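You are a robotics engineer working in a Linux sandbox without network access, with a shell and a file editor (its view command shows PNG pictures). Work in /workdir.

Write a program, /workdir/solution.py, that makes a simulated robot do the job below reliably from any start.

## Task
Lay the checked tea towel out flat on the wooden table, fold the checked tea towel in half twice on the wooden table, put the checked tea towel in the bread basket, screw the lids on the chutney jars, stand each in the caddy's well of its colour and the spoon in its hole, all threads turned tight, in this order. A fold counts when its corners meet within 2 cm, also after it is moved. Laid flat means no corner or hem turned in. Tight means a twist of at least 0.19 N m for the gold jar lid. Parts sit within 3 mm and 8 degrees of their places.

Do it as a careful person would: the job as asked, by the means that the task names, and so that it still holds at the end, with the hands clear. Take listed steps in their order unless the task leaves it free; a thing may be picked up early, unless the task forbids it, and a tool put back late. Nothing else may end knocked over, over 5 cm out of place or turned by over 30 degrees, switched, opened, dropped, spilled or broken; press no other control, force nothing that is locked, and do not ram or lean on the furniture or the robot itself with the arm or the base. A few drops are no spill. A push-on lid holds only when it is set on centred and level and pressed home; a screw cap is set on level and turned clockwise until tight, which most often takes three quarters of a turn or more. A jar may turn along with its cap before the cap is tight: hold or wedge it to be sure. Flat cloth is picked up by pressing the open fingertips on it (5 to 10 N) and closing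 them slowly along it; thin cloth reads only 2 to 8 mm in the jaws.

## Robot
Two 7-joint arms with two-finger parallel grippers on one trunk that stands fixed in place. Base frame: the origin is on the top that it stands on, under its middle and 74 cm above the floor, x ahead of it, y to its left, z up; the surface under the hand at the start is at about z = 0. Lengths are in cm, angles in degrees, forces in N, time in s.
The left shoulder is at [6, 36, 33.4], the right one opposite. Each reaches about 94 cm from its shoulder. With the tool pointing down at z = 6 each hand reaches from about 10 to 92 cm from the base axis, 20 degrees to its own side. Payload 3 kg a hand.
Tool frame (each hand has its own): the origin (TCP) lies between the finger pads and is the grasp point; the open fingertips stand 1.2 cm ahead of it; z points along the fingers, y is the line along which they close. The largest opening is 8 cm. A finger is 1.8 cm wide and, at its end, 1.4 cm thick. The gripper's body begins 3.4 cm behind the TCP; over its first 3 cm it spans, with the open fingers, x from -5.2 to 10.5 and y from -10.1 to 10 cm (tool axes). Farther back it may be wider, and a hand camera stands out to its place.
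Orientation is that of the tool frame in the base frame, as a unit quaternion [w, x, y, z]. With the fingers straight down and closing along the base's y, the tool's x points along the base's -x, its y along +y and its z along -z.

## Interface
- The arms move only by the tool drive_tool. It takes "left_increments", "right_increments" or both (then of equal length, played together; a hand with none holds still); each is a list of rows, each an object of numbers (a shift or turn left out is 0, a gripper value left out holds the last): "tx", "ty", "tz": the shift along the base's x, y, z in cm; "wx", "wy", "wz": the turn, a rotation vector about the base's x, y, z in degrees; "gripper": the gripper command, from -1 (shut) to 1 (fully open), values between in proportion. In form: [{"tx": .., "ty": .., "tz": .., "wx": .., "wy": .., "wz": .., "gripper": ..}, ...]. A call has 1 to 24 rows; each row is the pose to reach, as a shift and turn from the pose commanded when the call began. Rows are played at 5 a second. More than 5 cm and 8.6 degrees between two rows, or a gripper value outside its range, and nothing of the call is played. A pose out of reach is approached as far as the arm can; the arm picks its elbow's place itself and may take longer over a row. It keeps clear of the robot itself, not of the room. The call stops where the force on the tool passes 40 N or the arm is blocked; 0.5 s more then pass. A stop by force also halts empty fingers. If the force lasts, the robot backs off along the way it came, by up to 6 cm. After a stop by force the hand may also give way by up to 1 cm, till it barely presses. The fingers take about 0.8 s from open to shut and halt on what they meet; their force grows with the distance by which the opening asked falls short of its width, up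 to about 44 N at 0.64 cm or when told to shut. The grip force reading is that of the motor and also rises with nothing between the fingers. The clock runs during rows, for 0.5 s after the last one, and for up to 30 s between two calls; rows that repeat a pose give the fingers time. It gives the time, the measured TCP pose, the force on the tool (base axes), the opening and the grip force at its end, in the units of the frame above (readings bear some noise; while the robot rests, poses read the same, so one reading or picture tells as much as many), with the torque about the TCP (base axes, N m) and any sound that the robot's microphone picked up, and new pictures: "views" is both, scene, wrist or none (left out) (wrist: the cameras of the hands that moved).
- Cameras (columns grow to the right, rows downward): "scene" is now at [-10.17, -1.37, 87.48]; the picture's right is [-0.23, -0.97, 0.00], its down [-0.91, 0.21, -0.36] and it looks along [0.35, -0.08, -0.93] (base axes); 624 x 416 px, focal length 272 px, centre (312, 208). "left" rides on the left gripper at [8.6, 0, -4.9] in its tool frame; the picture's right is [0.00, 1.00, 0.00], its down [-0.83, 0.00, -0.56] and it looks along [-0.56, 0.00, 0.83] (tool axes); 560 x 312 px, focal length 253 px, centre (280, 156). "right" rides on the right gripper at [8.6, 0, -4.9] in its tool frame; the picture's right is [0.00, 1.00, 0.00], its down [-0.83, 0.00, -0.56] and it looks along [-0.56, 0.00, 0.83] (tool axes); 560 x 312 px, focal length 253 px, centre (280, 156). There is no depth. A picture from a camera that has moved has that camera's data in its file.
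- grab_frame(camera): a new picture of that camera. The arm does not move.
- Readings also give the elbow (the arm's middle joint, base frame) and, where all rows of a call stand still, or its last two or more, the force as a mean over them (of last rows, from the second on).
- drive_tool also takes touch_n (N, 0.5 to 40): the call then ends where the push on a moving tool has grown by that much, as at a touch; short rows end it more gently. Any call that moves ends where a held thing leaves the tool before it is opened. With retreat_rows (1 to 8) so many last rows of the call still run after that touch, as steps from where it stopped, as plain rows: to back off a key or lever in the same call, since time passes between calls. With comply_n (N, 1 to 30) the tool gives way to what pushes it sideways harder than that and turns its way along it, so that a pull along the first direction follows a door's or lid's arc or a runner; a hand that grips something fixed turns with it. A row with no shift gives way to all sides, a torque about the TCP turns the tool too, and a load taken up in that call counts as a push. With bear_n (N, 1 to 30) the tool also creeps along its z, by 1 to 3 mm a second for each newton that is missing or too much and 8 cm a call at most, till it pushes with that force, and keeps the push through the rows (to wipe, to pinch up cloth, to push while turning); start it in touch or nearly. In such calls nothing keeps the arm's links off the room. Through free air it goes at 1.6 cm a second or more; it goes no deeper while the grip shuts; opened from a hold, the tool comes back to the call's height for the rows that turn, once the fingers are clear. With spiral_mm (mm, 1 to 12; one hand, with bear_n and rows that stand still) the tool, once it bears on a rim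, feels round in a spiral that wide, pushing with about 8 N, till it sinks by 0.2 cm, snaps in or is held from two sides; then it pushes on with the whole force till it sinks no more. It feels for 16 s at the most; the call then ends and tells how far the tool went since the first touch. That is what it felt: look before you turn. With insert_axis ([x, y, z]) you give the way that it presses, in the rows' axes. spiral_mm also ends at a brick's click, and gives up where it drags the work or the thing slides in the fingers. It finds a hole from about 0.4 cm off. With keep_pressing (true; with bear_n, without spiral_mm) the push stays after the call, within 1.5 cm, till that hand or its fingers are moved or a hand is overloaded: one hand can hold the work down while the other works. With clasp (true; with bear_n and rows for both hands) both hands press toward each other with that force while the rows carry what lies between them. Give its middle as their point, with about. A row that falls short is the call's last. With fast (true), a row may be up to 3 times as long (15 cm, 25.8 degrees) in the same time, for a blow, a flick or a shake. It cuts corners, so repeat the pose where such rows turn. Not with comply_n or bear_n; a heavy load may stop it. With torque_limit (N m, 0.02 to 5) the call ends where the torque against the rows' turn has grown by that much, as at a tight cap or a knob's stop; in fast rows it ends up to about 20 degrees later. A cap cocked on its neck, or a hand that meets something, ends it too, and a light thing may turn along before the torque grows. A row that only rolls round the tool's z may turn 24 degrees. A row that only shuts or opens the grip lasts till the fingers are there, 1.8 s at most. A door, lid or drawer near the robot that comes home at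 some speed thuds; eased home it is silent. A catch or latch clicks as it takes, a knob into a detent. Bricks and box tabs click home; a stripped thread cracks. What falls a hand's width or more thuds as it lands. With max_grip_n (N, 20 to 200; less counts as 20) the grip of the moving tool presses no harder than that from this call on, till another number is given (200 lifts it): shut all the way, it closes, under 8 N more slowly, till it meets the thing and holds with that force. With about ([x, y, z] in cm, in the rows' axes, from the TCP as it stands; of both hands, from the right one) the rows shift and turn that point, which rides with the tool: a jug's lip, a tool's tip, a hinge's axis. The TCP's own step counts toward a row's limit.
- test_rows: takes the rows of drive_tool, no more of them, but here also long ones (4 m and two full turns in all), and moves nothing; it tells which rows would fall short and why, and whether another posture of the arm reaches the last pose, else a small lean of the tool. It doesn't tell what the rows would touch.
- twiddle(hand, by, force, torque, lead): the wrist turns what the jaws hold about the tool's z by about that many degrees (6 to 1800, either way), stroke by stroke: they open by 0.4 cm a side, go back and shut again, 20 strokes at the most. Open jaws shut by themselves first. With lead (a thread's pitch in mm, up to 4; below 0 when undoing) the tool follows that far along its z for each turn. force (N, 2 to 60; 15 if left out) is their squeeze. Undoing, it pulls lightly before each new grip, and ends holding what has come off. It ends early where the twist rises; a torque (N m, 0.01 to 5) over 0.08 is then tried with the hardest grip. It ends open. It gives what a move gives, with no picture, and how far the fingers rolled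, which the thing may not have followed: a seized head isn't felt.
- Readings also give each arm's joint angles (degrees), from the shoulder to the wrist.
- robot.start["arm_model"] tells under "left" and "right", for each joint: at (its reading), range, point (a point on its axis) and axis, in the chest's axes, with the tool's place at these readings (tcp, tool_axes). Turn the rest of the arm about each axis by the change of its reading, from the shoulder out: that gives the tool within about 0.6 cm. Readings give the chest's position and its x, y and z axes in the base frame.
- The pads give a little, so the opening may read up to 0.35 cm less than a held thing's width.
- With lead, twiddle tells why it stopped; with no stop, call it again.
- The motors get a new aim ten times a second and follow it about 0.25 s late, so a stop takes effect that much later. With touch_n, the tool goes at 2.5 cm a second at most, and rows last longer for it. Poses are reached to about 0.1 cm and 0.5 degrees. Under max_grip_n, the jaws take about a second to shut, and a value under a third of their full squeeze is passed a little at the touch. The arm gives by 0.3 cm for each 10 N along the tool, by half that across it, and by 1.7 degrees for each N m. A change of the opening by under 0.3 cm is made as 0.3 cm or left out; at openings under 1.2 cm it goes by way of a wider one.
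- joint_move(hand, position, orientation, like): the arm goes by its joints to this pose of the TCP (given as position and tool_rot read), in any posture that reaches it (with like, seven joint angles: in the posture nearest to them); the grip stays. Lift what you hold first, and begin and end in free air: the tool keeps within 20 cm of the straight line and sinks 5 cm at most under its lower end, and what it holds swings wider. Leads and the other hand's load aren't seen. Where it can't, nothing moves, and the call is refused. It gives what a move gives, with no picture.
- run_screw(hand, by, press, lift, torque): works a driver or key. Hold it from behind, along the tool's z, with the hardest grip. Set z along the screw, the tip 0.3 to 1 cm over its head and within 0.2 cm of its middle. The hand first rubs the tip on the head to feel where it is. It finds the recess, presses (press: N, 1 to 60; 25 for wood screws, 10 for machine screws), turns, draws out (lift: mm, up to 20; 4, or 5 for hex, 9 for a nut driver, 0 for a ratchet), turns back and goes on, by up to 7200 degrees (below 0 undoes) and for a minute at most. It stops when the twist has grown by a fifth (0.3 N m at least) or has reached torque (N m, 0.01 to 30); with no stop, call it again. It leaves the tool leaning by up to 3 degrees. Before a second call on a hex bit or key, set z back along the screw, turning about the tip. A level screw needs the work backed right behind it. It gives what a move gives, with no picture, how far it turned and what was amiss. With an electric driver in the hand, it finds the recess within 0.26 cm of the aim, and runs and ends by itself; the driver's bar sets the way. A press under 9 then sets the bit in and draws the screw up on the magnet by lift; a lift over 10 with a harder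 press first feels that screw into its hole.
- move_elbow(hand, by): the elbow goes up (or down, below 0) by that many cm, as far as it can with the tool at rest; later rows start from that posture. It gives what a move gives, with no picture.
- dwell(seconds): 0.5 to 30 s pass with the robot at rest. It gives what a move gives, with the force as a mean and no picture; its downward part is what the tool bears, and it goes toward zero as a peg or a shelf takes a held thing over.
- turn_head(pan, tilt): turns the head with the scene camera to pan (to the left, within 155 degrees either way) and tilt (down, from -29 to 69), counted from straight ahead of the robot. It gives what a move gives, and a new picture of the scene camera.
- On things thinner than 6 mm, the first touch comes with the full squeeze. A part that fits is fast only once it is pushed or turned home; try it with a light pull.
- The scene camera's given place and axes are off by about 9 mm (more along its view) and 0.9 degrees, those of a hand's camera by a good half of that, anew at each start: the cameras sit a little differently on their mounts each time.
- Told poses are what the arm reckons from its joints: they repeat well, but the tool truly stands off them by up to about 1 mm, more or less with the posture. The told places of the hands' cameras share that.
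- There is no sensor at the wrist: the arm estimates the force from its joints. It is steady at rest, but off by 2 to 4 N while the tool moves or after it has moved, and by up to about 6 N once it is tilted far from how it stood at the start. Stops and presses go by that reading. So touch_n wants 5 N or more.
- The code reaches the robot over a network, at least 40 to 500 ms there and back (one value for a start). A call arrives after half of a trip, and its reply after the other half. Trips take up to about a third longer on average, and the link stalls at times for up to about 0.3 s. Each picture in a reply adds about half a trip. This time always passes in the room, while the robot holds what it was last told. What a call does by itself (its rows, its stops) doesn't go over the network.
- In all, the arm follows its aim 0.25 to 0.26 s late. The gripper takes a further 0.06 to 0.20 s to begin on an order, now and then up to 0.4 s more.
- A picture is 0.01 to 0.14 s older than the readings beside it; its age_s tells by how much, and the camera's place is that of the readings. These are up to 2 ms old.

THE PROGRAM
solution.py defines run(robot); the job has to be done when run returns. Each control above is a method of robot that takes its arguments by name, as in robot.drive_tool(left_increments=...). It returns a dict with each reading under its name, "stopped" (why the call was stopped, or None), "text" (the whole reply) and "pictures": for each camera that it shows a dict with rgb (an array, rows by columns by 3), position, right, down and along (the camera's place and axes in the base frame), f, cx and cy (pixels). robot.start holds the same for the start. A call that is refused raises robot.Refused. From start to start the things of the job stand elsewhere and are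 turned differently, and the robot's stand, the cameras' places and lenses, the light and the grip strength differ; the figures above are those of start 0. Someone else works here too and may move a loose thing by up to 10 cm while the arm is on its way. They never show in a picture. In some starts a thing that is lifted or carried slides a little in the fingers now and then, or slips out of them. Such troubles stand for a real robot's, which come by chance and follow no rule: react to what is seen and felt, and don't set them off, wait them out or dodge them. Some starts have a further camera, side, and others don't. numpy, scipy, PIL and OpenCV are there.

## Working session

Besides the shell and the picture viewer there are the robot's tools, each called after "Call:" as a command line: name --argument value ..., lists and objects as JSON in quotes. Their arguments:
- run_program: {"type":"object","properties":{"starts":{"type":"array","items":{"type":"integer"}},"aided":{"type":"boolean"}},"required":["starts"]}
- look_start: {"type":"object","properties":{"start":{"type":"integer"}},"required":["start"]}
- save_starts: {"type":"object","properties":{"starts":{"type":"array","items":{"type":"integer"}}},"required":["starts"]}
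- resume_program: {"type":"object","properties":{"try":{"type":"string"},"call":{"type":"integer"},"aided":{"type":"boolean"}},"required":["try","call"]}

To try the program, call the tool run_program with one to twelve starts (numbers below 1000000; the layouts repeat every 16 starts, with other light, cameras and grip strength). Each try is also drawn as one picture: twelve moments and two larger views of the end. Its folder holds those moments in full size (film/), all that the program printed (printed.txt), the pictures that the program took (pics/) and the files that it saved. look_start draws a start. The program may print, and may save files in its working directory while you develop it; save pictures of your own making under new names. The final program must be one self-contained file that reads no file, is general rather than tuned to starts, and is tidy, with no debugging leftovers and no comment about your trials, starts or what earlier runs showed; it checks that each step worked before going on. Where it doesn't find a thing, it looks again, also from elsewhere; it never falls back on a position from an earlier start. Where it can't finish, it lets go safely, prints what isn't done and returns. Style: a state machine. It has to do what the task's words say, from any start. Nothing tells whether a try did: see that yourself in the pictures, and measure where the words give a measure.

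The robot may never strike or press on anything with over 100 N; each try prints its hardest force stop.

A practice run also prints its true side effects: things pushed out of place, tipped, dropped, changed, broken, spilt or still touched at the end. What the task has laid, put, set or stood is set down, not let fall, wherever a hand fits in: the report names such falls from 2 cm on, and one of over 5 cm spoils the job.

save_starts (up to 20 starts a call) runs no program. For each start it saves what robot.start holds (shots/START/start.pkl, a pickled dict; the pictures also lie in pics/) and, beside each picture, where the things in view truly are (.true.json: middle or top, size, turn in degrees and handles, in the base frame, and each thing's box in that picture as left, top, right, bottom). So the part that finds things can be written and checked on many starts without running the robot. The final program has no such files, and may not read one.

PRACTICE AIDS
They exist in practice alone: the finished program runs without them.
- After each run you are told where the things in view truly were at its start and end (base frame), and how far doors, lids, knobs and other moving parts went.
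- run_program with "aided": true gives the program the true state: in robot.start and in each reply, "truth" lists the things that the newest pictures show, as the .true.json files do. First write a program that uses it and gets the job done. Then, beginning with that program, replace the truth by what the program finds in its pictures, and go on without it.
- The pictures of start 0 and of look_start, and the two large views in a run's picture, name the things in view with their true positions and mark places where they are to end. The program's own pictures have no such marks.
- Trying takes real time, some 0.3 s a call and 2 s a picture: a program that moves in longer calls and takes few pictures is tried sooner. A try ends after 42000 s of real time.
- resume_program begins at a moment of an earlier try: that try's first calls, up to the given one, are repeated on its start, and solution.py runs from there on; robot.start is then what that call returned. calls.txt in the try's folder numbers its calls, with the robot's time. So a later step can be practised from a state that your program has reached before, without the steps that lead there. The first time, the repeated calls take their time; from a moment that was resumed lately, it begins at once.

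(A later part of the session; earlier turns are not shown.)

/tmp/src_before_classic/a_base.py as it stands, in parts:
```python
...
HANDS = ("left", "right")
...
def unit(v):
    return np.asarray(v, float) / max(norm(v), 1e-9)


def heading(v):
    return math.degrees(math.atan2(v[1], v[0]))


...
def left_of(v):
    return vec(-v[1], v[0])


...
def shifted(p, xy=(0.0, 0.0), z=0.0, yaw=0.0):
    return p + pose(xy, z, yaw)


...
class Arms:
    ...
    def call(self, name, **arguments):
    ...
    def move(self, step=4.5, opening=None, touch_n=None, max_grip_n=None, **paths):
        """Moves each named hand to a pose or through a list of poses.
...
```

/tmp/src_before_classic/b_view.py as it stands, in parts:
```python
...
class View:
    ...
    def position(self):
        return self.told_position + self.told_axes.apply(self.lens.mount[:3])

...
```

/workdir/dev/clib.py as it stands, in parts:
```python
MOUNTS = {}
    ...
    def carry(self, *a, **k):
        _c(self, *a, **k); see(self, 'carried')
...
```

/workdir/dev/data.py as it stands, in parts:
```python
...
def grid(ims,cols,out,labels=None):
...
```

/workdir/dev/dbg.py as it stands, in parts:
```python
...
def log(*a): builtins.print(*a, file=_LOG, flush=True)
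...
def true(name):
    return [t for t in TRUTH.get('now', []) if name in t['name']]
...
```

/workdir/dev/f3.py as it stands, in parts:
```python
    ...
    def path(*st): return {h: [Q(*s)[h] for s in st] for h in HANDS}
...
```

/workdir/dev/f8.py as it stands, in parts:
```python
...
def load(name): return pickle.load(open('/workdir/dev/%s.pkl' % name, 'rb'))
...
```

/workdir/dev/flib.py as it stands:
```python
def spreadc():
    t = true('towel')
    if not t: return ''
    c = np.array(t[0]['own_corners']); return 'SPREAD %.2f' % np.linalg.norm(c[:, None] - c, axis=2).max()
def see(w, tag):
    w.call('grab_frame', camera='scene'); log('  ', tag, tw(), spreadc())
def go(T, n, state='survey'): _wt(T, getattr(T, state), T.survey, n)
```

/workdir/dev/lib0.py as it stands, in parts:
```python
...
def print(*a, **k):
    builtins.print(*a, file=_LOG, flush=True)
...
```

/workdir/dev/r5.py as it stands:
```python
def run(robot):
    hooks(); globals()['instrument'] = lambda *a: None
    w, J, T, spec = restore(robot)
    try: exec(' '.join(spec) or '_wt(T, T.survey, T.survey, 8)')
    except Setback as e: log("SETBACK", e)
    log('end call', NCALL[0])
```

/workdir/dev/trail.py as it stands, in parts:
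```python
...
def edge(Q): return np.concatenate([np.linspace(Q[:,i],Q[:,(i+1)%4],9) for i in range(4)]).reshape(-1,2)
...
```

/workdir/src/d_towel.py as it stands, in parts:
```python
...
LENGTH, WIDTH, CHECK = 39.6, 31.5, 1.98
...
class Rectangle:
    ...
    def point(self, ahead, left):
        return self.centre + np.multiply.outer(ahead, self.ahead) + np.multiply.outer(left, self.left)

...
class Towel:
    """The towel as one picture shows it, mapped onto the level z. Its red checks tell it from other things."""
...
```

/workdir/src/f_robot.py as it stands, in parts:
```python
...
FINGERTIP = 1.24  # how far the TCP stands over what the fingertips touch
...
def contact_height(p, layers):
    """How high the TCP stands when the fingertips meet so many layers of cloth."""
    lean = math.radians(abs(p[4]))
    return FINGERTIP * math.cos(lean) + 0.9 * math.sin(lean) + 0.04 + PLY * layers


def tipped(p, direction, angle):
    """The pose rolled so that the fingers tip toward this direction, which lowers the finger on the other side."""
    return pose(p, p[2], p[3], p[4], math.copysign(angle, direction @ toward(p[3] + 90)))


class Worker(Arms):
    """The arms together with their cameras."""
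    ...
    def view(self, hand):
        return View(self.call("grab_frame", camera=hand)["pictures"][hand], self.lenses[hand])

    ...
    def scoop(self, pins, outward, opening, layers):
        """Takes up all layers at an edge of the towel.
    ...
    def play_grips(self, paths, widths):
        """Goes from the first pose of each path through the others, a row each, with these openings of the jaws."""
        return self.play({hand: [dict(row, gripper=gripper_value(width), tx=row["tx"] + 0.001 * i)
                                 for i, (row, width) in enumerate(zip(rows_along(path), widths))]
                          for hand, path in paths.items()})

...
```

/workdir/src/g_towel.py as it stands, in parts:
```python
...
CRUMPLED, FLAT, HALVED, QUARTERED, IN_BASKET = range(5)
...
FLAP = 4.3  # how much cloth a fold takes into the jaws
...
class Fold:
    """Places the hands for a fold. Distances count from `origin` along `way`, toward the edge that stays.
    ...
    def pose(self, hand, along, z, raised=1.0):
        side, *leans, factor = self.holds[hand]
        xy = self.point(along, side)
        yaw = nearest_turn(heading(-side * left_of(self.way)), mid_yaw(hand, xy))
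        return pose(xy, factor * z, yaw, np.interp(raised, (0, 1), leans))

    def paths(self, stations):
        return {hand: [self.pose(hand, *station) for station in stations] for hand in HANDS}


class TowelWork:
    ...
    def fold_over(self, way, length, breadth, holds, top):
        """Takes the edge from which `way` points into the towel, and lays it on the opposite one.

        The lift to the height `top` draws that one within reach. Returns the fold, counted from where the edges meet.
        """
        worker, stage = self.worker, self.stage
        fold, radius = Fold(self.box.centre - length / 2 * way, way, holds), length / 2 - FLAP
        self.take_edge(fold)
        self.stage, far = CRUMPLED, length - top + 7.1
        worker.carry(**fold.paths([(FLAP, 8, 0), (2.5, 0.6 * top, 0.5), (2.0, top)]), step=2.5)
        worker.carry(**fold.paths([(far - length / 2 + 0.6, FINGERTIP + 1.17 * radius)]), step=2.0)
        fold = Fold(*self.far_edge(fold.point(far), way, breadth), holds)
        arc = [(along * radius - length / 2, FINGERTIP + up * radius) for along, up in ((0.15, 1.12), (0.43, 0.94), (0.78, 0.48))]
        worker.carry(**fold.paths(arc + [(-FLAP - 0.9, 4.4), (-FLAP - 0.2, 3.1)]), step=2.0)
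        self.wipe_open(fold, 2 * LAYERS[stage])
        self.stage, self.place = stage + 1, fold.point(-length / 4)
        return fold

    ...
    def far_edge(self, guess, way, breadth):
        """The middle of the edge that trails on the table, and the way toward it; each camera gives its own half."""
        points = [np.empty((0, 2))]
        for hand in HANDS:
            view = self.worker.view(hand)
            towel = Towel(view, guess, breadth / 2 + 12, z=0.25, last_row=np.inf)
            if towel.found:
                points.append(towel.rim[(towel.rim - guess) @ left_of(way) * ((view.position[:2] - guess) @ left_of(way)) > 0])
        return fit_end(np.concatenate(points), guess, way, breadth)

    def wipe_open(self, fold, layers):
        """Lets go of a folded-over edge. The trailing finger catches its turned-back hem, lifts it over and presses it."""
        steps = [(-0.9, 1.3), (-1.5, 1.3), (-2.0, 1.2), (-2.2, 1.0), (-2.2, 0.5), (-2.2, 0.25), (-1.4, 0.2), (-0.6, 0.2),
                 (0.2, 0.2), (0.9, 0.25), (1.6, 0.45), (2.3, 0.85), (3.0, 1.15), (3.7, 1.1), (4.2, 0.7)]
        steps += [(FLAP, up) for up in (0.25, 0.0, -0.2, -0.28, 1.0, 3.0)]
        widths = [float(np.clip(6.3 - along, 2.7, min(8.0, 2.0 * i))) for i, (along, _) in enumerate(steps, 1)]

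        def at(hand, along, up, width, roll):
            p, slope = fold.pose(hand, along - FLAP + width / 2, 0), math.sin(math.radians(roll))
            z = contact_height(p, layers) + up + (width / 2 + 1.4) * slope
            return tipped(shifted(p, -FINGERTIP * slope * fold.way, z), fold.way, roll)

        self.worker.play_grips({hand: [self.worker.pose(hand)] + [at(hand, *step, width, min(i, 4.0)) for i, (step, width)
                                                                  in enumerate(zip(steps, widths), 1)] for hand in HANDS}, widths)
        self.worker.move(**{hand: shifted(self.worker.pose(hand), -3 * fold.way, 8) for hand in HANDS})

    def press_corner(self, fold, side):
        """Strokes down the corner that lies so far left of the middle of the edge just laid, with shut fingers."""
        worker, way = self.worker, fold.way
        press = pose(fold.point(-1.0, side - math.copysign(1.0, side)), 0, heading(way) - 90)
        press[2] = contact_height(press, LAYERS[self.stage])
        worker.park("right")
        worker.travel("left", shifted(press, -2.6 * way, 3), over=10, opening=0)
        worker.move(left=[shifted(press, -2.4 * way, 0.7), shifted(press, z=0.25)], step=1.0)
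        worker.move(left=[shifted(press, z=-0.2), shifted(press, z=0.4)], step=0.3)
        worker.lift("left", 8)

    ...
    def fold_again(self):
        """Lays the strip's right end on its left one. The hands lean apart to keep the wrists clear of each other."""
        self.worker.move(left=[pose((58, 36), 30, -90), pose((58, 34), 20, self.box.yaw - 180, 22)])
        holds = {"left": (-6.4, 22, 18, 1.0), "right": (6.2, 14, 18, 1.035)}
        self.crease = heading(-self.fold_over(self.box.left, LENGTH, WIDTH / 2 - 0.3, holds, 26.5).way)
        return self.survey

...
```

View /tmp/a.png

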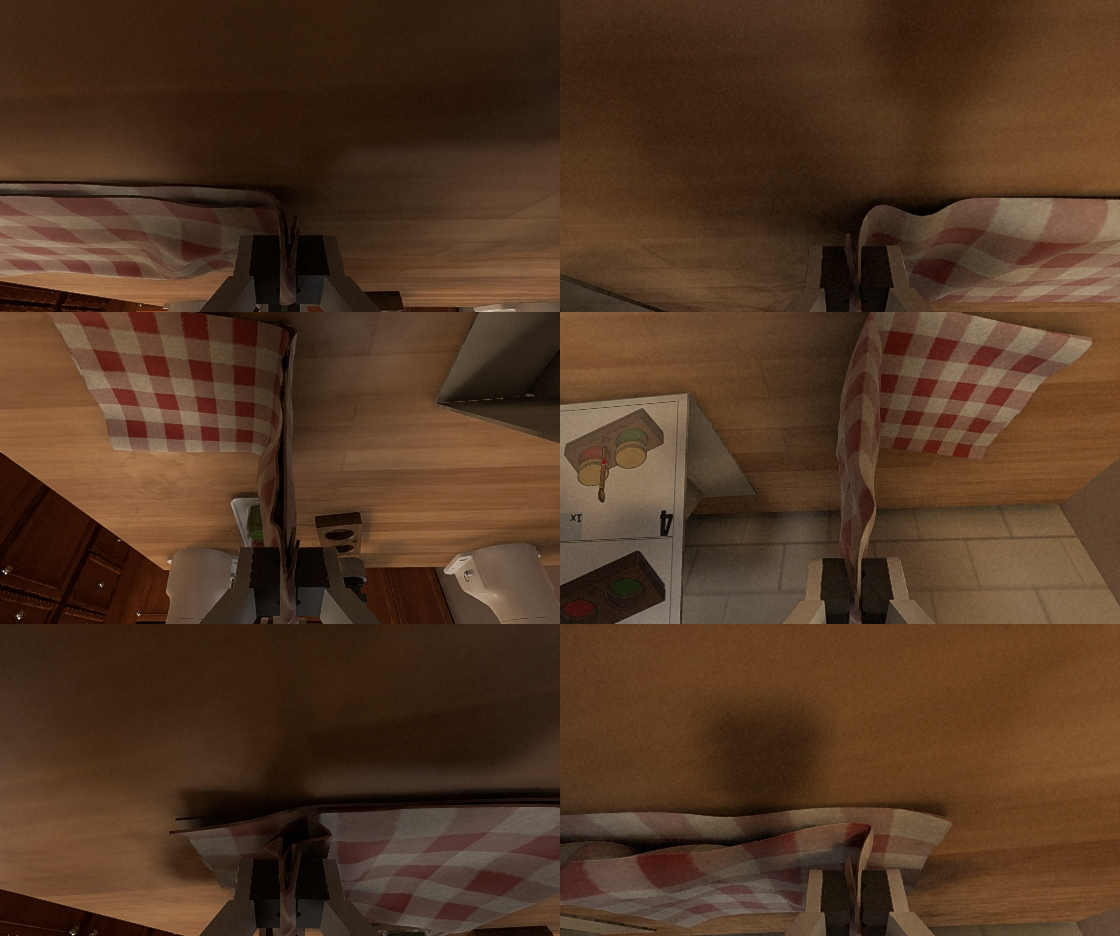

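View /tmp/m.png

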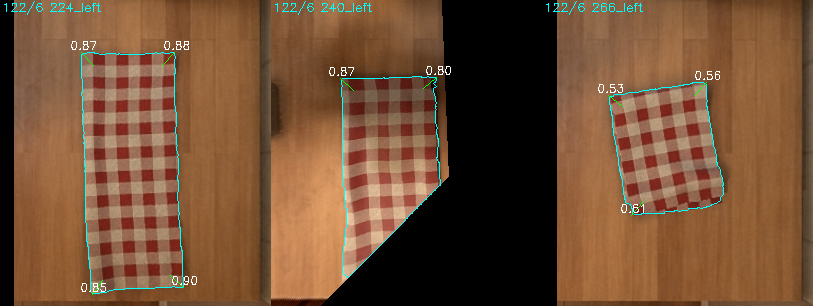

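```bash
cd /workdir && cat dev/f8.py; for n in 116 117 118; do grep -v -E "^(MOUNTS|WOOD|POSTS|variant)" runs/${n}_start6/log.txt | cut -c1-250; done
```

```text
HOLDS = {"left": (-6.4, 22, 22), "right": (6.2, 14, 14)}
class F:
    def __init__(s, origin, way, holds=HOLDS): s.origin, s.way, s.holds = origin, way, holds
    def at(s, hand, along, z, done=1):
        side, *leans = s.holds[hand]
        xy = s.origin + along * s.way + side * left_of(s.way)
        return pose(xy, z, nearest_turn(heading(-side * left_of(s.way)), mid_yaw(hand, xy)), np.interp(done, (0, 1), leans))
    def paths(s, st): return {h: [s.at(h, *x) for x in st] for h in HANDS}
def save(name, x): pickle.dump(x, open('/workdir/dev/%s.pkl' % name, 'wb'))
def load(name): return pickle.load(open('/workdir/dev/%s.pkl' % name, 'rb'))
def hover2(T, name):
    w = T.worker; T.find_towel(); T.misfit(HALVED); b = T.box
    w.move(left=[pose((58, 36), 30, -90), pose((58, 34), 20, b.yaw - 180, 22)])
    f = F(b.centre - LENGTH / 2 * b.left, b.left)
    for hand, z in zip(HANDS, (13, 8)): w.travel(hand, f.at(hand, FLAP - 2.75, z), over=z + 2, opening=5.5)
    w.move(**{h: f.at(h, FLAP - 2.75, 5) for h in HANDS}); save(name, (f.origin, f.way, b.depth)); log('HOVER call', NCALL[0]); return f
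def shots(w): [w.view(h) for h in HANDS]
def state(w, tag): log('  ', tag, *['%s z%.2f r%.2f F%.1f T%.2f w%.2f |' % (h[0], w.pose(h)[2], w.pose(h)[5], w.force(h)[2], w.reading[h + '_torque'][0], w.width(h)) for h in HANDS])
def spose(pin, outward, width, drop, zdrop=None):
    roll = math.atan2(drop, max(width, 1.5) + 1.4)
    z = contact_height(pin, 0) - 0.04 + (drop if zdrop is None else zdrop) - width / 2 * math.sin(roll)
    return tipped(pose(pin[:2] + max(width, 0.8) / 2 * outward, z, *pin[3:]), -outward, math.degrees(roll))
def plateau(T, f, along=FLAP):
    w = T.worker; pins = {h: f.at(h, along, 0) for h in HANDS}
    P = lambda d, dz: {h: shifted(spose(pins[h], -f.way, 5.5, d, 0.2 + (d - .2) / 2), z=dz) for h in HANDS}
    w.press_down(P(0, 0), 5.5); last = P(0, -.27)
    for d, dz in [(0, -.6), (.08, -.6), (.16, -.6), (.24, -.6), (.32, -.6), (.40, -.6), (.5, -.6), (.24, -.6), (.24, -.85), (.16, -.85)]:
        now = P(d, dz); w.play({h: rows_along([last[h], now[h], now[h]]) for h in HANDS}); last = now
        state(w, 'drop %.2f cmd %.2f dz %.2f' % (d, now['right'][5], dz))
    w.move(**{h: at_height(w.pose(h), 5) for h in HANDS})
def got(name):
    o, way, b = load(name); f = F(o, way); f.breadth = b; return f
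def scoop2(T, f, drop=.21, depth=.85, n=10, inset=FLAP, opening=5.5, moving=False, hands=HANDS):
    w = T.worker; out = -f.way; pins = {h: f.at(h, inset, 0) for h in hands}
    def P(h, width): return spose(shifted(pins[h], out * (max(0, inset - max(width, .8)) if moving else 0)), out, width, drop)
    w.press_down({h: P(h, opening) for h in hands}, opening)
    widths = np.r_[opening, opening, np.linspace(opening, 0, n + 1)[1:], 0, 0]
    dz = np.r_[(depth - .27) / 2, np.full(len(widths) - 1, depth - .27)]
    ok = w.play_grips({h: [P(h, opening)] + [shifted(P(h, x), z=-d) for x, d in zip(widths, dz)] for h in hands}, widths)
    state(w, 'closed %s' % ok)
    w.move(**{h: pose(w.pose(h), 3.5, *pins[h][3:]) for h in hands}, opening=0, step=1.5); state(w, 'scooped'); [w.view(h) for h in hands]
def corners():
    return np.array(true('towel')[0]['own_corners'])
def over(T, f, top=26.5):
    w = T.worker; length = LENGTH
    w.carry(**f.paths([(FLAP, 8), (2.5, 0.6 * top), (2.0, top)]), step=2.5); shots(w); see(w, 'top')
    radius = length / 2 - FLAP; c = corners(); c = c[np.argsort(c[:, 2])[:2], :2].mean(axis=0)
    f.origin = c - length / 2 * f.way + f.breadth / 2 * left_of(f.way)
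    w.carry(**f.paths([(along * radius, FINGERTIP + up * radius) for along, up in ((0.05, 1.17), (0.43, 0.94), (0.78, 0.48))]), step=2.0)
    shots(w); see(w, 'mid'); c = corners(); c = c[np.argsort(c[:, 2])[:2], :2].mean(axis=0)
    f.origin = c - length / 2 * f.way + f.breadth / 2 * left_of(f.way)
    w.carry(**f.paths([(radius - 1.0, 4.3), (radius, 2.5)]), step=2.0); shots(w); see(w, 'low'); log('LOW call', NCALL[0])
    f.origin = f.origin + radius * f.way; return f
def keep(f, name): save(name, (f.origin, f.way, f.breadth))
def finger(f, hand, along, up, width, roll=0.0, lead=False, layers=4):
    """pose with the inner face of the trailing (or leading) finger at `along`, its tip `up` over the stack"""
    p = f.at(hand, 0, 0); sign = -1 if lead else 1
    z = contact_height(p, 0) + 0.105 * layers + up + (width / 2 + 1.4) * abs(math.sin(math.radians(roll)))
    return tipped(pose(p[:2] + (along + sign * width / 2 - 1.2 * math.sin(math.radians(roll))) * f.way, z, *p[3:]), f.way * (1 if roll >= 0 else -1), abs(roll))
def steps(w, f, groups, last=None, hands=HANDS, look=True):
    last = last or {h: w.pose(h) for h in hands}
    for g in groups:
        P = {h: [last[h]] + [finger(f, h, *s) for s in g] for h in hands}
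        w.play_grips(P, [s[2] for s in g]); last = {h: P[h][-1] for h in hands}
        if look: [w.view(h) for h in hands]; log('  ', g[-1], tw().split(' ')[-1], '%.1f %.1f' % (w.force('left')[2], w.force('right')[2]))
    return last
def iron(T, f, alongs, depth=-.3):
    w = T.worker
    w.move(**{h: f.at(h, -12, 5) for h in HANDS}, opening=0); shots(w); log('   before', tw(), spreadc())
    for a in alongs:
        w.move(**{h: f.at(h, a, 4) for h in HANDS}, opening=0)
        w.move(**{h: finger(f, h, a, depth, 0) for h in HANDS}, step=0.4); shots(w); log('   pressed', a, tw(), spreadc(), w.force('left')[2], w.force('right')[2])
        w.move(**{h: f.at(h, a, 4.5) for h in HANDS}); shots(w); log('   freed', tw(), spreadc())
HOLDS1 = {"left": (LENGTH / 2 - 1.3, 0, 0), "right": (2.3 - LENGTH / 2, 8, -15)}
def first(T, name):
    w = T.worker; T.find_towel(); T.misfit(FLAT); b = T.box
    f = F(b.centre - WIDTH / 2 * b.ahead, b.ahead, HOLDS1); f.breadth = LENGTH
    for hand, z in zip(HANDS, (13, 8)): w.travel(hand, f.at(hand, FLAP - 2.75, z, 0), over=z + 2, opening=5.5)
    at = f.at; f.at = lambda h, a, z, d=0: at(h, a, z, d); scoop2(T, f, .12, .47); f.at = at
    w.carry(**f.paths([(FLAP, 8, 0), (2.5, 11.1, .5), (2.0, 18.5, 1)]), step=2.5); shots(w); see(w, 'top')
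    radius = WIDTH / 2 - FLAP; c = corners(); c = c[np.argsort(c[:, 2])[:2], :2]; c = c[np.argsort(c[:, 1])]
    f.way = left_of(unit(c[0] - c[1])); f.origin = c.mean(axis=0) - WIDTH / 2 * f.way
    for st in ((0.05, 1.17), (0.43, 0.94), (0.78, 0.48)):
        w.carry(**f.paths([(st[0] * radius, FINGERTIP + st[1] * radius)]), step=2.0); shots(w); log('  ', st, tw())
    w.carry(**f.paths([(radius - 0.8, 4.3), (radius - .3, 3.3)]), step=2.0); shots(w); log('   low', tw()); log('LOW call', NCALL[0])
    f.origin = f.origin + radius * f.way; keep(f, name); return f
def got1(name): f = got(name); f.holds = HOLDS1; return f
def lsteps(w, f, groups, layers):
    steps(w, f, [[(*s[:4], False, layers) for s in g] for g in groups])
['114_start6', '2', '1', '209', "scoop2(T,got('h6'),.21,.85,10)"]
   press l F6.7 dz-0.03 r-0.25 r F7.1 dz-0.06 r-0.23
   closed True l z1.58 r-3.98 F15.4 T-0.05 w0.66 | r z1.51 r4.43 F13.9 T-0.31 w0.52 |
   scooped l z2.77 r-0.26 F-0.2 T-0.09 w0.32 | r z2.73 r-0.10 F1.9 T-0.12 w0.48 |
end call 215
['114_start6', '2', '1', '215', "f=got('h6');", "keep(over(T,f),'l6')"]
   top open 0.26 top 27.1 [[61.5,14.6,25.4],[61.4,14.7,25.4],[61.8,33.5,0.1],[62.8,32.9,1.5]] SPREAD 31.58
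   mid open 0.26 top 9.1 [[61.7,25.3,7.6],[61.6,25.3,7.5],[61.8,33.5,0.1],[62.8,32.9,1.5]] SPREAD 11.11
   low open 0.26 top 3.1 [[61.8,28.7,1.5],[61.7,28.8,1.4],[61.0,34.3,0.1],[62.2,33.8,0.7]] SPREAD 5.83
LOW call 227
end call 227
['114_start6', '2', '1', '227', "f=got('l6');", 'steps(w,f,[[(-.6,.6,1.5,2)],[(-1.3,.6,3.5,2),(-2.2,.6,6,2)],[(-2.2,.3,7,4),(-1.4,.2,7,6),(-.6,.2,6.6,6)],[(.4,.2,5.6,6)],[(1.2,.2,5,6)],[(2,.2,4,6)],[(2.8,.2,3.3,6),(3.6,.2,2.7,6)],[(3.6,0,2.7,6),(3.6,
   (-0.6, 0.6, 1.5, 2) [[61.7,28.3,2.0],[61.0,29.0,1.9],[61.0,34.4,0.1],[62.1,34.1,0.8]] -0.2 1.8
   (-2.2, 0.6, 6, 2) [[61.5,32.5,3.0],[62.1,32.2,1.8],[61.1,34.4,0.1],[62.2,34.1,0.9]] -0.8 -0.7
   (-0.6, 0.2, 6.6, 6) [[61.9,34.3,0.9],[62.2,32.4,1.1],[61.1,34.4,0.1],[62.3,34.1,0.4]] -1.1 0.9
   (0.4, 0.2, 5.6, 6) [[61.9,34.3,0.9],[62.2,32.5,1.1],[61.1,34.4,0.1],[62.3,34.1,0.3]] -0.7 2.4
   (1.2, 0.2, 5, 6) [[62.0,34.3,0.8],[62.1,32.6,1.0],[61.1,34.4,0.1],[62.3,34.1,0.3]] -2.5 3.0
   (2, 0.2, 4, 6) [[62.0,34.5,0.8],[62.2,32.8,0.8],[61.1,34.5,0.1],[62.3,34.2,0.1]] -1.0 0.2
   (3.6, 0.2, 2.7, 6) [[62.1,34.8,0.4],[62.5,33.1,0.3],[61.1,34.7,0.1],[62.3,34.4,0.1]] -1.2 1.3
   (3, 3, 6, 6) [[62.1,34.7,0.7],[62.5,33.0,0.7],[61.2,34.7,0.1],[62.4,34.3,0.2]] -0.5 0.5
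   end open 0.26 top 2.2 [[62.1,34.7,0.7],[62.5,33.0,0.7],[61.2,34.7,0.1],[62.4,34.3,0.2]] SPREAD 2.22
end call 252
```

```bash
cd /workdir && cat > dev/f9.py <<'EOF'
def corners(): return np.array(true('towel')[0]['own_corners'])
def rel(fold, tag, base=2):
    c = corners(); E = np.array([fold.way, left_of(fold.way)]).T
    log('  ', tag, 'c%d' % base, (c[base, :2] - fold.origin) @ E, *['%d:%s|%.1f' % (i, (c[i, :2] - c[base, :2]) @ E, c[i, 2]) for i in range(4) if i != base], spreadc())
def H2(l0=22, l1=22, r0=14, r1=14, fl=1.0, fr=1.0): return {"left": (-6.4, l0, l1, fl), "right": (6.2, r0, r1, fr)}
ARC = ((0.08, 1.14), (0.43, 0.94), (0.78, 0.48))
def over2(T, fold, holds, arc=ARC, top=26.5, length=LENGTH, breadth=WIDTH / 2 - .3, wipe=True):
    worker = T.worker; fold = Fold(fold.origin, fold.way, holds); radius = length / 2 - FLAP; way = fold.way
    far = length - top + 7.1
    worker.carry(**fold.paths([(FLAP, 8, 0), (2.5, 0.6 * top, 0.5), (2.0, top)]), step=2.5)
    worker.carry(**fold.paths([(far - length / 2 + 0.6, FINGERTIP + 1.17 * radius + 2.5)]), step=2.0)
    fold = Fold(*T.far_edge(fold.point(far), way, breadth), holds); rel(fold, 'high')
    st = [(along * radius - length / 2, FINGERTIP + up * radius) for along, up in arc]
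    worker.carry(**fold.paths(st + [(-FLAP - 0.9, 4.4), (-FLAP - 0.2, 3.1)]), step=2.0); worker.call('grab_frame', camera='scene'); rel(fold, 'low')
    if wipe: T.wipe_open(fold, 4); rel(fold, 'wiped')
    return fold
def scooped(T, holds):
    o, way, b = pickle.load(open('/workdir/dev/h6.pkl', 'rb')); fold = Fold(o, way, holds); T.stage = HALVED
    T.worker.scoop({h: fold.pose(h, FLAP, 0, 0) for h in HANDS}, -fold.way, 5.5, 2); return fold
def x2(T, holds, **k): globals()['VIEWS'] = False; over2(T, scooped(T, holds), holds, **k)
EOF
dev/build.sh dev/clib.py dev/flib.py dev/f9.py src/z_main.py dev/full.py dev/r5.py; cat > dev/resume.txt <<'EOF'
114_start6 2 1 209 x2(T,H2())
114_start6 2 1 209 x2(T,H2(fr=1.035))
114_start6 2 1 209 x2(T,H2(22,25,14,11))
EOF
echo 0 > dev/variant.txt
```

```text
(no output)
```

Call:
resume_program --try "115_start6" --call 209 --aided true

```text
start 6: the program ran to its end; ended at 389 s after 14 calls; force stops 0; side effects: none; picture: runs/123_start6/film.png
truly, at the start (base frame, cm): checked tea towel middle [22.6, -24.2, 1.8], its own corners [[19.6, -16.6, 0.1], [14.1, -22.2, 2.0], [29.0, -35.4, 0.3], [36.9, -20.6, 0.1]], 31% lying open; wooden table top [36.9, -26.2, 0.0], turned -90.0 degrees; bread basket top [22.2, -57.5, 0.5], turned -87.0 degrees; wooden caddy middle [20.6, 4.2, 1.2], turned -80.0 degrees; cilantro chutney jar middle [31.3, 18.7, 3.0], turned -92.0 degrees; tomato chutney jar middle [23.5, 18.9, 3.0], turned -92.0 degrees; chutney spoon middle [19.5, 15.8, 6.3], turned -92.0 degrees; gold jar lid middle [15.7, 19.1, 1.1], turned -92.0 degrees; gold jar lid middle [7.9, 19.3, 1.1], turned -92.0 degrees; leaflet middle [63.0, -21.8, 13.3], turned -87.0 degrees; bread basket middle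 [22.2, -57.5, 2.0], turned -87.0 degrees
truly, at the end (base frame, cm): checked tea towel middle [54.0, 25.1, 0.5], its own corners [[63.3, 33.3, 1.2], [62.7, 31.3, 1.5], [61.6, 33.6, 0.1], [63.0, 33.0, 0.4]], 26% lying open; wooden table top [36.9, -26.2, 0.0], turned -90.0 degrees; bread basket top [22.2, -57.5, 0.5], turned -87.0 degrees; wooden caddy middle [20.6, 4.2, 1.2], turned -80.0 degrees; cilantro chutney jar middle [31.3, 18.7, 3.0], turned -92.0 degrees; tomato chutney jar middle [23.5, 18.9, 3.0], turned -92.0 degrees; chutney spoon middle [19.5, 15.8, 6.3], turned -92.0 degrees; gold jar lid middle [15.7, 19.1, 1.1], turned -92.0 degrees; gold jar lid middle [7.9, 19.3, 1.1], turned -92.0 degrees; narrow dish middle [19.6, 19.0, 1.3], turned -92.0 degrees; leaflet middle [68.1, 21.0, -20.2], turned -90.0 degrees
```

Call:
resume_program --try "115_start6" --call 209 --aided true

```text
start 6: the program ran to its end; ended at 380 s after 8 calls; force stops 0; side effects: naan towel is still touched; picture: runs/124_start6/film.png
truly, at the start (base frame, cm): checked tea towel middle [22.6, -24.2, 1.8], its own corners [[19.6, -16.6, 0.1], [14.1, -22.2, 2.0], [29.0, -35.4, 0.3], [36.9, -20.6, 0.1]], 31% lying open; wooden table top [36.9, -26.2, 0.0], turned -90.0 degrees; bread basket top [22.2, -57.5, 0.5], turned -87.0 degrees; wooden caddy middle [20.6, 4.2, 1.2], turned -80.0 degrees; cilantro chutney jar middle [31.3, 18.7, 3.0], turned -92.0 degrees; tomato chutney jar middle [23.5, 18.9, 3.0], turned -92.0 degrees; chutney spoon middle [19.5, 15.8, 6.3], turned -92.0 degrees; gold jar lid middle [15.7, 19.1, 1.1], turned -92.0 degrees; gold jar lid middle [7.9, 19.3, 1.1], turned -92.0 degrees; leaflet middle [63.0, -21.8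, 13.3], turned -87.0 degrees; bread basket middle [22.2, -57.5, 2.0], turned -87.0 degrees
truly, at the end (base frame, cm): checked tea towel middle [53.2, 19.6, 7.5], its own corners [[61.5, 13.5, 20.8], [61.3, 13.7, 20.7], [60.7, 32.3, 0.1], [61.7, 31.7, 1.5]], 26% lying open; wooden table top [36.9, -26.2, 0.0], turned -90.0 degrees; bread basket top [22.2, -57.5, 0.5], turned -87.0 degrees; wooden caddy middle [20.6, 4.2, 1.2], turned -80.0 degrees; cilantro chutney jar middle [31.3, 18.7, 3.0], turned -92.0 degrees; tomato chutney jar middle [23.5, 18.9, 3.0], turned -92.0 degrees; chutney spoon middle [19.5, 15.8, 6.3], turned -92.0 degrees; gold jar lid middle [15.7, 19.1, 1.1], turned -92.0 degrees; gold jar lid middle [7.9, 19.3, 1.1], turned -92.0 degrees; narrow dish middle [19.6, 19.0, 1.3], turned -92.0 degrees; leaflet middle [63.0, -21.8, 13.3], turned -87.0 degrees
```

Call:
resume_program --try "115_start6" --call 209 --aided true

```text
start 6: the program ran to its end; ended at 390 s after 14 calls; force stops 0; side effects: none; picture: runs/125_start6/film.png
truly, at the start (base frame, cm): checked tea towel middle [22.6, -24.2, 1.8], its own corners [[19.6, -16.6, 0.1], [14.1, -22.2, 2.0], [29.0, -35.4, 0.3], [36.9, -20.6, 0.1]], 31% lying open; wooden table top [36.9, -26.2, 0.0], turned -90.0 degrees; bread basket top [22.2, -57.5, 0.5], turned -87.0 degrees; wooden caddy middle [20.6, 4.2, 1.2], turned -80.0 degrees; cilantro chutney jar middle [31.3, 18.7, 3.0], turned -92.0 degrees; tomato chutney jar middle [23.5, 18.9, 3.0], turned -92.0 degrees; chutney spoon middle [19.5, 15.8, 6.3], turned -92.0 degrees; gold jar lid middle [15.7, 19.1, 1.1], turned -92.0 degrees; gold jar lid middle [7.9, 19.3, 1.1], turned -92.0 degrees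; leaflet middle [63.0, -21.8, 13.3], turned -87.0 degrees; bread basket middle [22.2, -57.5, 2.0], turned -87.0 degrees
truly, at the end (base frame, cm): checked tea towel middle [53.9, 24.7, 0.5], its own corners [[62.7, 30.2, 1.5], [62.6, 30.2, 2.2], [61.9, 33.1, 0.1], [63.1, 32.4, 0.6]], 26% lying open; wooden table top [36.9, -26.2, 0.0], turned -90.0 degrees; bread basket top [22.2, -57.5, 0.5], turned -87.0 degrees; wooden caddy middle [20.6, 4.2, 1.2], turned -80.0 degrees; cilantro chutney jar middle [31.3, 18.7, 3.0], turned -92.0 degrees; tomato chutney jar middle [23.5, 18.9, 3.0], turned -92.0 degrees; chutney spoon middle [19.5, 15.8, 6.3], turned -92.0 degrees; gold jar lid middle [15.7, 19.1, 1.1], turned -92.0 degrees; gold jar lid middle [7.9, 19.3, 1.1], turned -92.0 degrees; narrow dish middle [19.6, 19.0, 1.3], turned -92.0 degrees; leaflet middle [68.1, 21.0, -20.2], turned -90.0 degrees
```

```bash
cd /workdir; for n in 123 124 125; do grep -v -E "^(MOUNTS|WOOD|POSTS|variant)|press|open 0" runs/${n}_start6/log.txt | cut -c1-200; grep far_edge runs/${n}_start6/log.txt | cut -c1-60; done
```

```text
['114_start6', '2', '1', '209', 'x2(T,H2())']
   scoop l [60.43 17.16] w0.41 r [47.84 17.74] w0.47
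   high c2 [ 0.01 -6.3 ] 0:[-19.81  -3.38]|20.7 1:[-19.67  -3.05]|20.7 3:[-0.43 -0.99]|1.5 SPREAD 28.78
   low c2 [-0.11 -6.22] 0:[-4.61 -1.52]|2.1 1:[-4.46 -1.19]|2.0 3:[-0.46 -1.4 ]|0.8 SPREAD 5.25
   fold origin [55.49 34.68] 80.0
   wiped c2 [-0.01 -6.2 ] 0:[-0.   -1.73]|1.2 1:[-2.07 -1.48]|1.5 3:[-0.35 -1.48]|0.4 SPREAD 2.91
end call 223
   far_edge [54.76 33.34] -> [55.49 34.68] 80.0 open 0.27 to
['114_start6', '2', '1', '209', 'x2(T,H2(fr=1.035))']
   scoop l [60.43 17.16] w0.43 r [47.84 17.74] w0.37
SETBACK the edge to fold onto is not to be seen
end call 217
['114_start6', '2', '1', '209', 'x2(T,H2(22,25,14,11))']
   scoop l [60.43 17.16] w0.42 r [47.84 17.74] w0.46
   high c2 [ 0.04 -6.24] 0:[-19.06  -3.64]|20.9 1:[-19.22  -3.36]|20.9 3:[-0.46 -1.22]|1.4 SPREAD 28.52
   low c2 [-0.05 -6.26] 0:[-4.5  -1.44]|2.1 1:[-4.56 -1.15]|2.2 3:[-0.32 -1.39]|0.6 SPREAD 5.15
   fold origin [55.68 34.32] 78.3
   wiped c2 [ 0.06 -6.34] 0:[-2.68 -1.37]|1.5 1:[-2.7  -1.27]|2.2 3:[-0.44 -1.32]|0.6 SPREAD 3.65
end call 223
   far_edge [54.76 33.34] -> [55.68 34.32] 78.3 open 0.27 to
```

```bash
cd /workdir && cat > dev/m2.py <<'EOF'
import sys,cv2,numpy as np,glob
sys.path.insert(0,'/workdir/dev'); from data import grid
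cols,scale=int(sys.argv[1]),float(sys.argv[2]); ims=[];lab=[]
for a in sys.argv[3:]:
    d,sel=a.split(':'); fs=sorted(glob.glob('/workdir/runs/%s*/pics/*.png'%d),key=lambda f:int(f.split('/')[-1].split('_')[0]))
    fs=[f for f in fs if not f.split('/')[-1].startswith('000') and 'scene' not in f]
    for s in sel.split(','):
        f=fs[int(s[1:])] if s[0]=='#' else [f for f in fs if int(f.split('/')[-1].split('_')[0])==int(s)][0]
        ims.append(cv2.resize(cv2.imread(f),None,fx=scale,fy=scale,interpolation=cv2.INTER_AREA)[...,::-1]); lab.append(d+' '+f.split('/')[-1][:-4])
grid(ims,cols,'/tmp/m.png',lab)
EOF
ls runs/12[345]_start6/pics | tr '\n' ' '; python3 dev/m2.py 2 1 123:#0,#1 124:#0,#1 125:#0,#1
```

```text
runs/123_start6/pics: 255_left.json 255_left.png 256_right.json 256_right.png 259_scene.json 259_scene.png 260_scene.json 260_scene.png 263_scene.json 263_scene.png  runs/124_start6/pics: 255_left.json 255_left.png 256_right.json 256_right.png  runs/125_start6/pics: 256_left.json 256_left.png 257_right.json 257_right.png 259_scene.json 259_scene.png 260_scene.json 260_scene.png 263_scene.json 263_scene.png 
```

View /tmp/m.png

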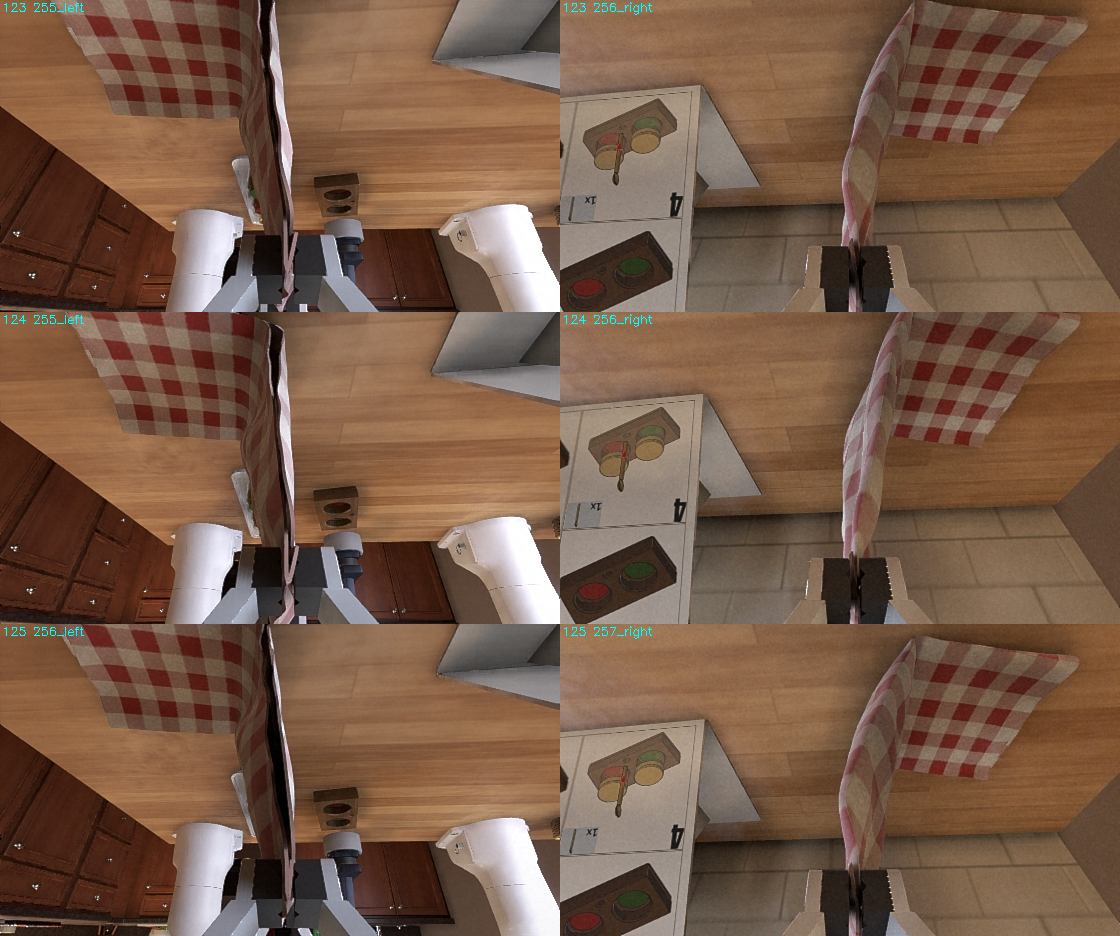

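```bash
cd /workdir && cat dev/side.py; ls runs/125_start6/film; python3 - <<'EOF'
import cv2,numpy as np,glob
ims=[]
for r in (122,123,125):
    fs=sorted(glob.glob('/workdir/runs/%d_start6/film/*'%r)); print([f.split('/')[-1] for f in fs], cv2.imread(fs[-1]).shape)
EOF
```

```text
# side.py run : wide crops of the left and right wrist pictures, side by side, fold direction to the right
import sys,cv2,glob,numpy as np
cols=[]
for r in sys.argv[1:]:
  for h in('left','right'):
    ims=[]
    for f in sorted(glob.glob('/workdir/runs/%s_*/pics/*_%s.png'%(r,h)),key=lambda f:int(f.split('/')[-1].split('_')[0])):
        im=cv2.imread(f)[175:300,110:450][::-1,::-1]
        if h=='right': im=im[:,::-1]
        im=cv2.resize(im.copy(),None,fx=1.3,fy=1.3,interpolation=cv2.INTER_CUBIC); cv2.putText(im,r+' '+f.split('/')[-1][:-4],(3,14),0,0.5,(255,255,0),1); ims.append(im)
    if ims: cols.append(np.vstack(ims))
H=max(c.shape[0] for c in cols)
cv2.imwrite('/tmp/m.png',np.hstack([np.pad(c,((0,H-c.shape[0]),(0,4),(0,0))) for c in cols]))
00_361s.png
01_361s.png
02_381s.png
03_381s.png
04_385s.png
05_385s.png
06_385s.png
07_385s.png
08_390s.png
09_390s.png
10_390s.png
11_390s.png
['00_266s.png', '01_280s.png', '02_297s.png', '03_297s.png', '04_304s.png', '05_321s.png', '06_321s.png', '07_339s.png', '08_359s.png', '09_373s.png', '10_378s.png', '11_392s.png'] (400, 640, 3)
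['00_361s.png', '01_361s.png', '02_380s.png', '03_380s.png', '04_384s.png', '05_384s.png', '06_385s.png', '07_385s.png', '08_389s.png', '09_389s.png', '10_389s.png', '11_389s.png'] (400, 640, 3)
['00_361s.png', '01_361s.png', '02_381s.png', '03_381s.png', '04_385s.png', '05_385s.png', '06_385s.png', '07_385s.png', '08_390s.png', '09_390s.png', '10_390s.png', '11_390s.png'] (400, 640, 3)
```

View /workdir/runs/125_start6/film.png

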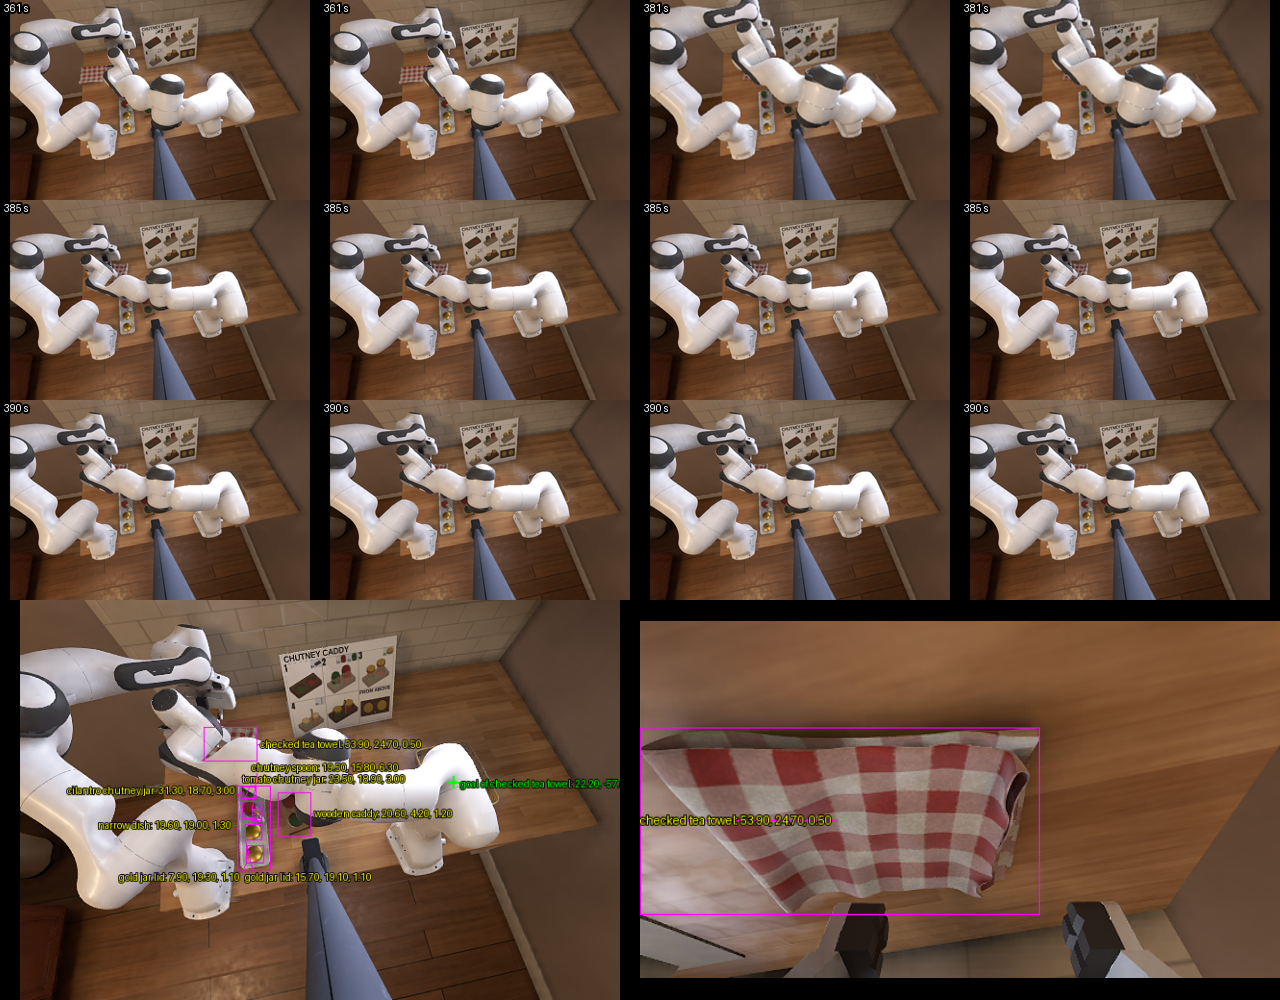

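```bash
cd /workdir; sed -n 198,210p runs/122_start6/calls.txt | cut -c1-120; python3 - <<'EOF'
p='src/g_towel.py'; s=open(p).read()
s=s.replace('''        worker.carry(**fold.paths([(far - length / 2 + 0.6, FINGERTIP + 1.17 * radius)]), step=2.0)
''','''        worker.carry(**fold.paths([(far - length / 2, FINGERTIP + 1.17 * radius + 2.0)]), step=2.0)
''')
s=s.replace("((0.15, 1.12), (0.43, 0.94), (0.78, 0.48))]","((0.12, 1.14), (0.43, 0.94), (0.78, 0.48))]")
s=s.replace('''the way toward it; each camera gives its own half."""''','''the way toward it; each camera gives what is near it."""''')
s=s.replace('''            view = self.worker.view(hand)
            towel = Towel(view, guess, breadth / 2 + 12, z=0.25, last_row=np.inf)
            if towel.found:
                points.append(towel.rim[(towel.rim - guess) @ left_of(way) * ((view.position[:2] - guess) @ left_of(way)) > 0])
''','''            towel = Towel(self.worker.view(hand), guess, breadth / 2 + 12, z=0.25, last_row=np.inf)
            if towel.found:
                points.append(towel.rim[np.abs((towel.rim - self.worker.pose(hand)[:2]) @ left_of(way)) < 19])
''')
a=s.index('    def wipe_open'); b=s.index('    def press_corner')
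s=s[:a]+'''    def wipe_open(self, fold, layers):
        """Lets go of a folded-over edge. The trailing finger catches its turned-back hem, lifts it over and presses it.

        A step gives that finger's place from where the cloth was pinned, its height over the cloth and the jaws' opening.
        """
        back_off = [(-0.9, 1.3, 2.0), (-1.5, 1.3, 4.0), (-2.0, 1.3, 6.0)] + [(-2.2, 1.3, 8.0)] * 4
        stroke = [(-2.2, 0.6), (-2.2, 0.25), (-1.4, 0.2), (-0.6, 0.2), (0.2, 0.2), (0.9, 0.25), (1.6, 0.45), (2.3, 0.85),
                  (3.0, 1.15), (3.7, 1.1), (4.2, 0.7)] + [(FLAP, up) for up in (0.25, 0.0, -0.2, -0.28, 1.0, 3.0)]

        def at(hand, along, up, width):
            p, slope = fold.pose(hand, along - FLAP + width / 2, 0), math.sin(math.radians(4.0))
            z = contact_height(p, layers) + up + (width / 2 + 1.4) * slope
            return tipped(shifted(p, -FINGERTIP * slope * fold.way, z), fold.way, 4.0)

        for steps in (back_off, [(along, up, np.clip(6.3 - along, 2.7, 8.0)) for along, up in stroke]):
            self.worker.play_grips({hand: [self.worker.pose(hand)] + [at(hand, *step) for step in steps] for hand in HANDS},
                                   [step[2] for step in steps])
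        self.worker.move(**{hand: shifted(self.worker.pose(hand), -3 * fold.way, 8) for hand in HANDS})

'''+s[b:]
s=s.replace('holds = {"left": (-6.4, 22, 18, 1.0), "right": (6.2, 14, 18, 1.035)}','holds = {"left": (-6.4, 22, 22, 1.0), "right": (6.2, 14, 14, 1.0)}')
open(p,'w').write(s)
EOF
cat > dev/f9.py <<'EOF'
def corners(): return np.array(true('towel')[0]['own_corners'])
def rel(fold, tag, base=2):
    c = corners(); E = np.array([fold.way, left_of(fold.way)]).T
    log('  ', tag, 'c%d' % base, (c[base, :2] - fold.origin) @ E, *['%d:%s|%.1f' % (i, (c[i, :2] - c[base, :2]) @ E, c[i, 2]) for i in range(4) if i != base], spreadc())
def H2(l0=22, l1=22, r0=14, r1=14, fl=1.0, fr=1.0): return {"left": (-6.4, l0, l1, fl), "right": (6.2, r0, r1, fr)}
ARC = ((0.12, 1.14), (0.43, 0.94), (0.78, 0.48))
def side(T, fold, tag, z=5.5):
    T.worker.move(**{h: fold.pose(h, -10, z) for h in HANDS}, opening=8); [T.worker.view(h) for h in HANDS]; rel(fold, tag)
def over2(T, fold, holds, arc=ARC, top=26.5, length=LENGTH, breadth=WIDTH / 2 - .3, wipe=True, end=((-FLAP - 0.9, 4.4), (-FLAP - 0.2, 3.1))):
    worker = T.worker; fold = Fold(fold.origin, fold.way, holds); radius = length / 2 - FLAP; way = fold.way
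    far = length - top + 7.1
    worker.carry(**fold.paths([(FLAP, 8, 0), (2.5, 0.6 * top, 0.5), (2.0, top)]), step=2.5)
    worker.carry(**fold.paths([(far - length / 2, FINGERTIP + 1.17 * radius + 2.0)]), step=2.0)
    fold = Fold(*T.far_edge(fold.point(far), way, breadth), holds); rel(fold, 'high %.1f' % (heading(fold.way) - heading(way)))
    st = [(along * radius - length / 2, FINGERTIP + up * radius) for along, up in arc]
    worker.carry(**fold.paths(st + list(end)), step=2.0); worker.call('grab_frame', camera='scene'); rel(fold, 'low')
    pg = Worker.play_grips
    def pg2(w, *a):
        r = pg(w, *a); [w.view(h) for h in HANDS]; rel(fold, 'step'); return r
    Worker.play_grips = pg2
    if wipe: T.wipe_open(fold, 4); side(T, fold, 'wiped')
    return fold
def scooped(T, holds):
    w = T.worker; l, r = w.pose('left')[:2], w.pose('right')[:2]; way = -left_of(unit(r - l))
    fold = Fold(l + 6.4 * left_of(way) - (FLAP - 2.75) * way, way, holds); T.stage = HALVED
    w.scoop({h: fold.pose(h, FLAP, 0, 0) for h in HANDS}, -fold.way, 5.5, 2); return fold
def x2(T, holds, **k): globals()['VIEWS'] = False; return over2(T, scooped(T, holds), holds, **k)
EOF
cat > dev/r.sh <<'EOF'
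#!/bin/bash
cd /workdir; for n in "$@"; do grep -h -v -E "^(MOUNTS|WOOD|POSTS|variant|end call)|press|open 0|fold origin" runs/${n}_start*/log.txt | cut -c1-200; done; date
EOF
chmod +x dev/r.sh; dev/build.sh dev/clib.py dev/flib.py dev/f9.py src/z_main.py dev/full.py dev/r5.py
```

```text
198 344.7 s drive_tool
199 346.3 s drive_tool
200 346.4 s test_rows
201 349.0 s drive_tool
202 349.2 s test_rows
203 354.0 s drive_tool
204 354.2 s grab_frame
205 355.7 s drive_tool
206 358.5 s drive_tool
207 362.0 s drive_tool
208 363.6 s drive_tool
209 363.7 s grab_frame
210 363.9 s grab_frame
```

```bash
cd /workdir && cat > dev/resume.txt <<'EOF'
114_start6 2 1 204 x2(T,H2())
114_start6 2 1 204 x2(T,H2(),arc=((.2,1.14),(.43,.94),(.78,.48)))
EOF
echo 0 > dev/variant.txt
```

```text
(no output)
```

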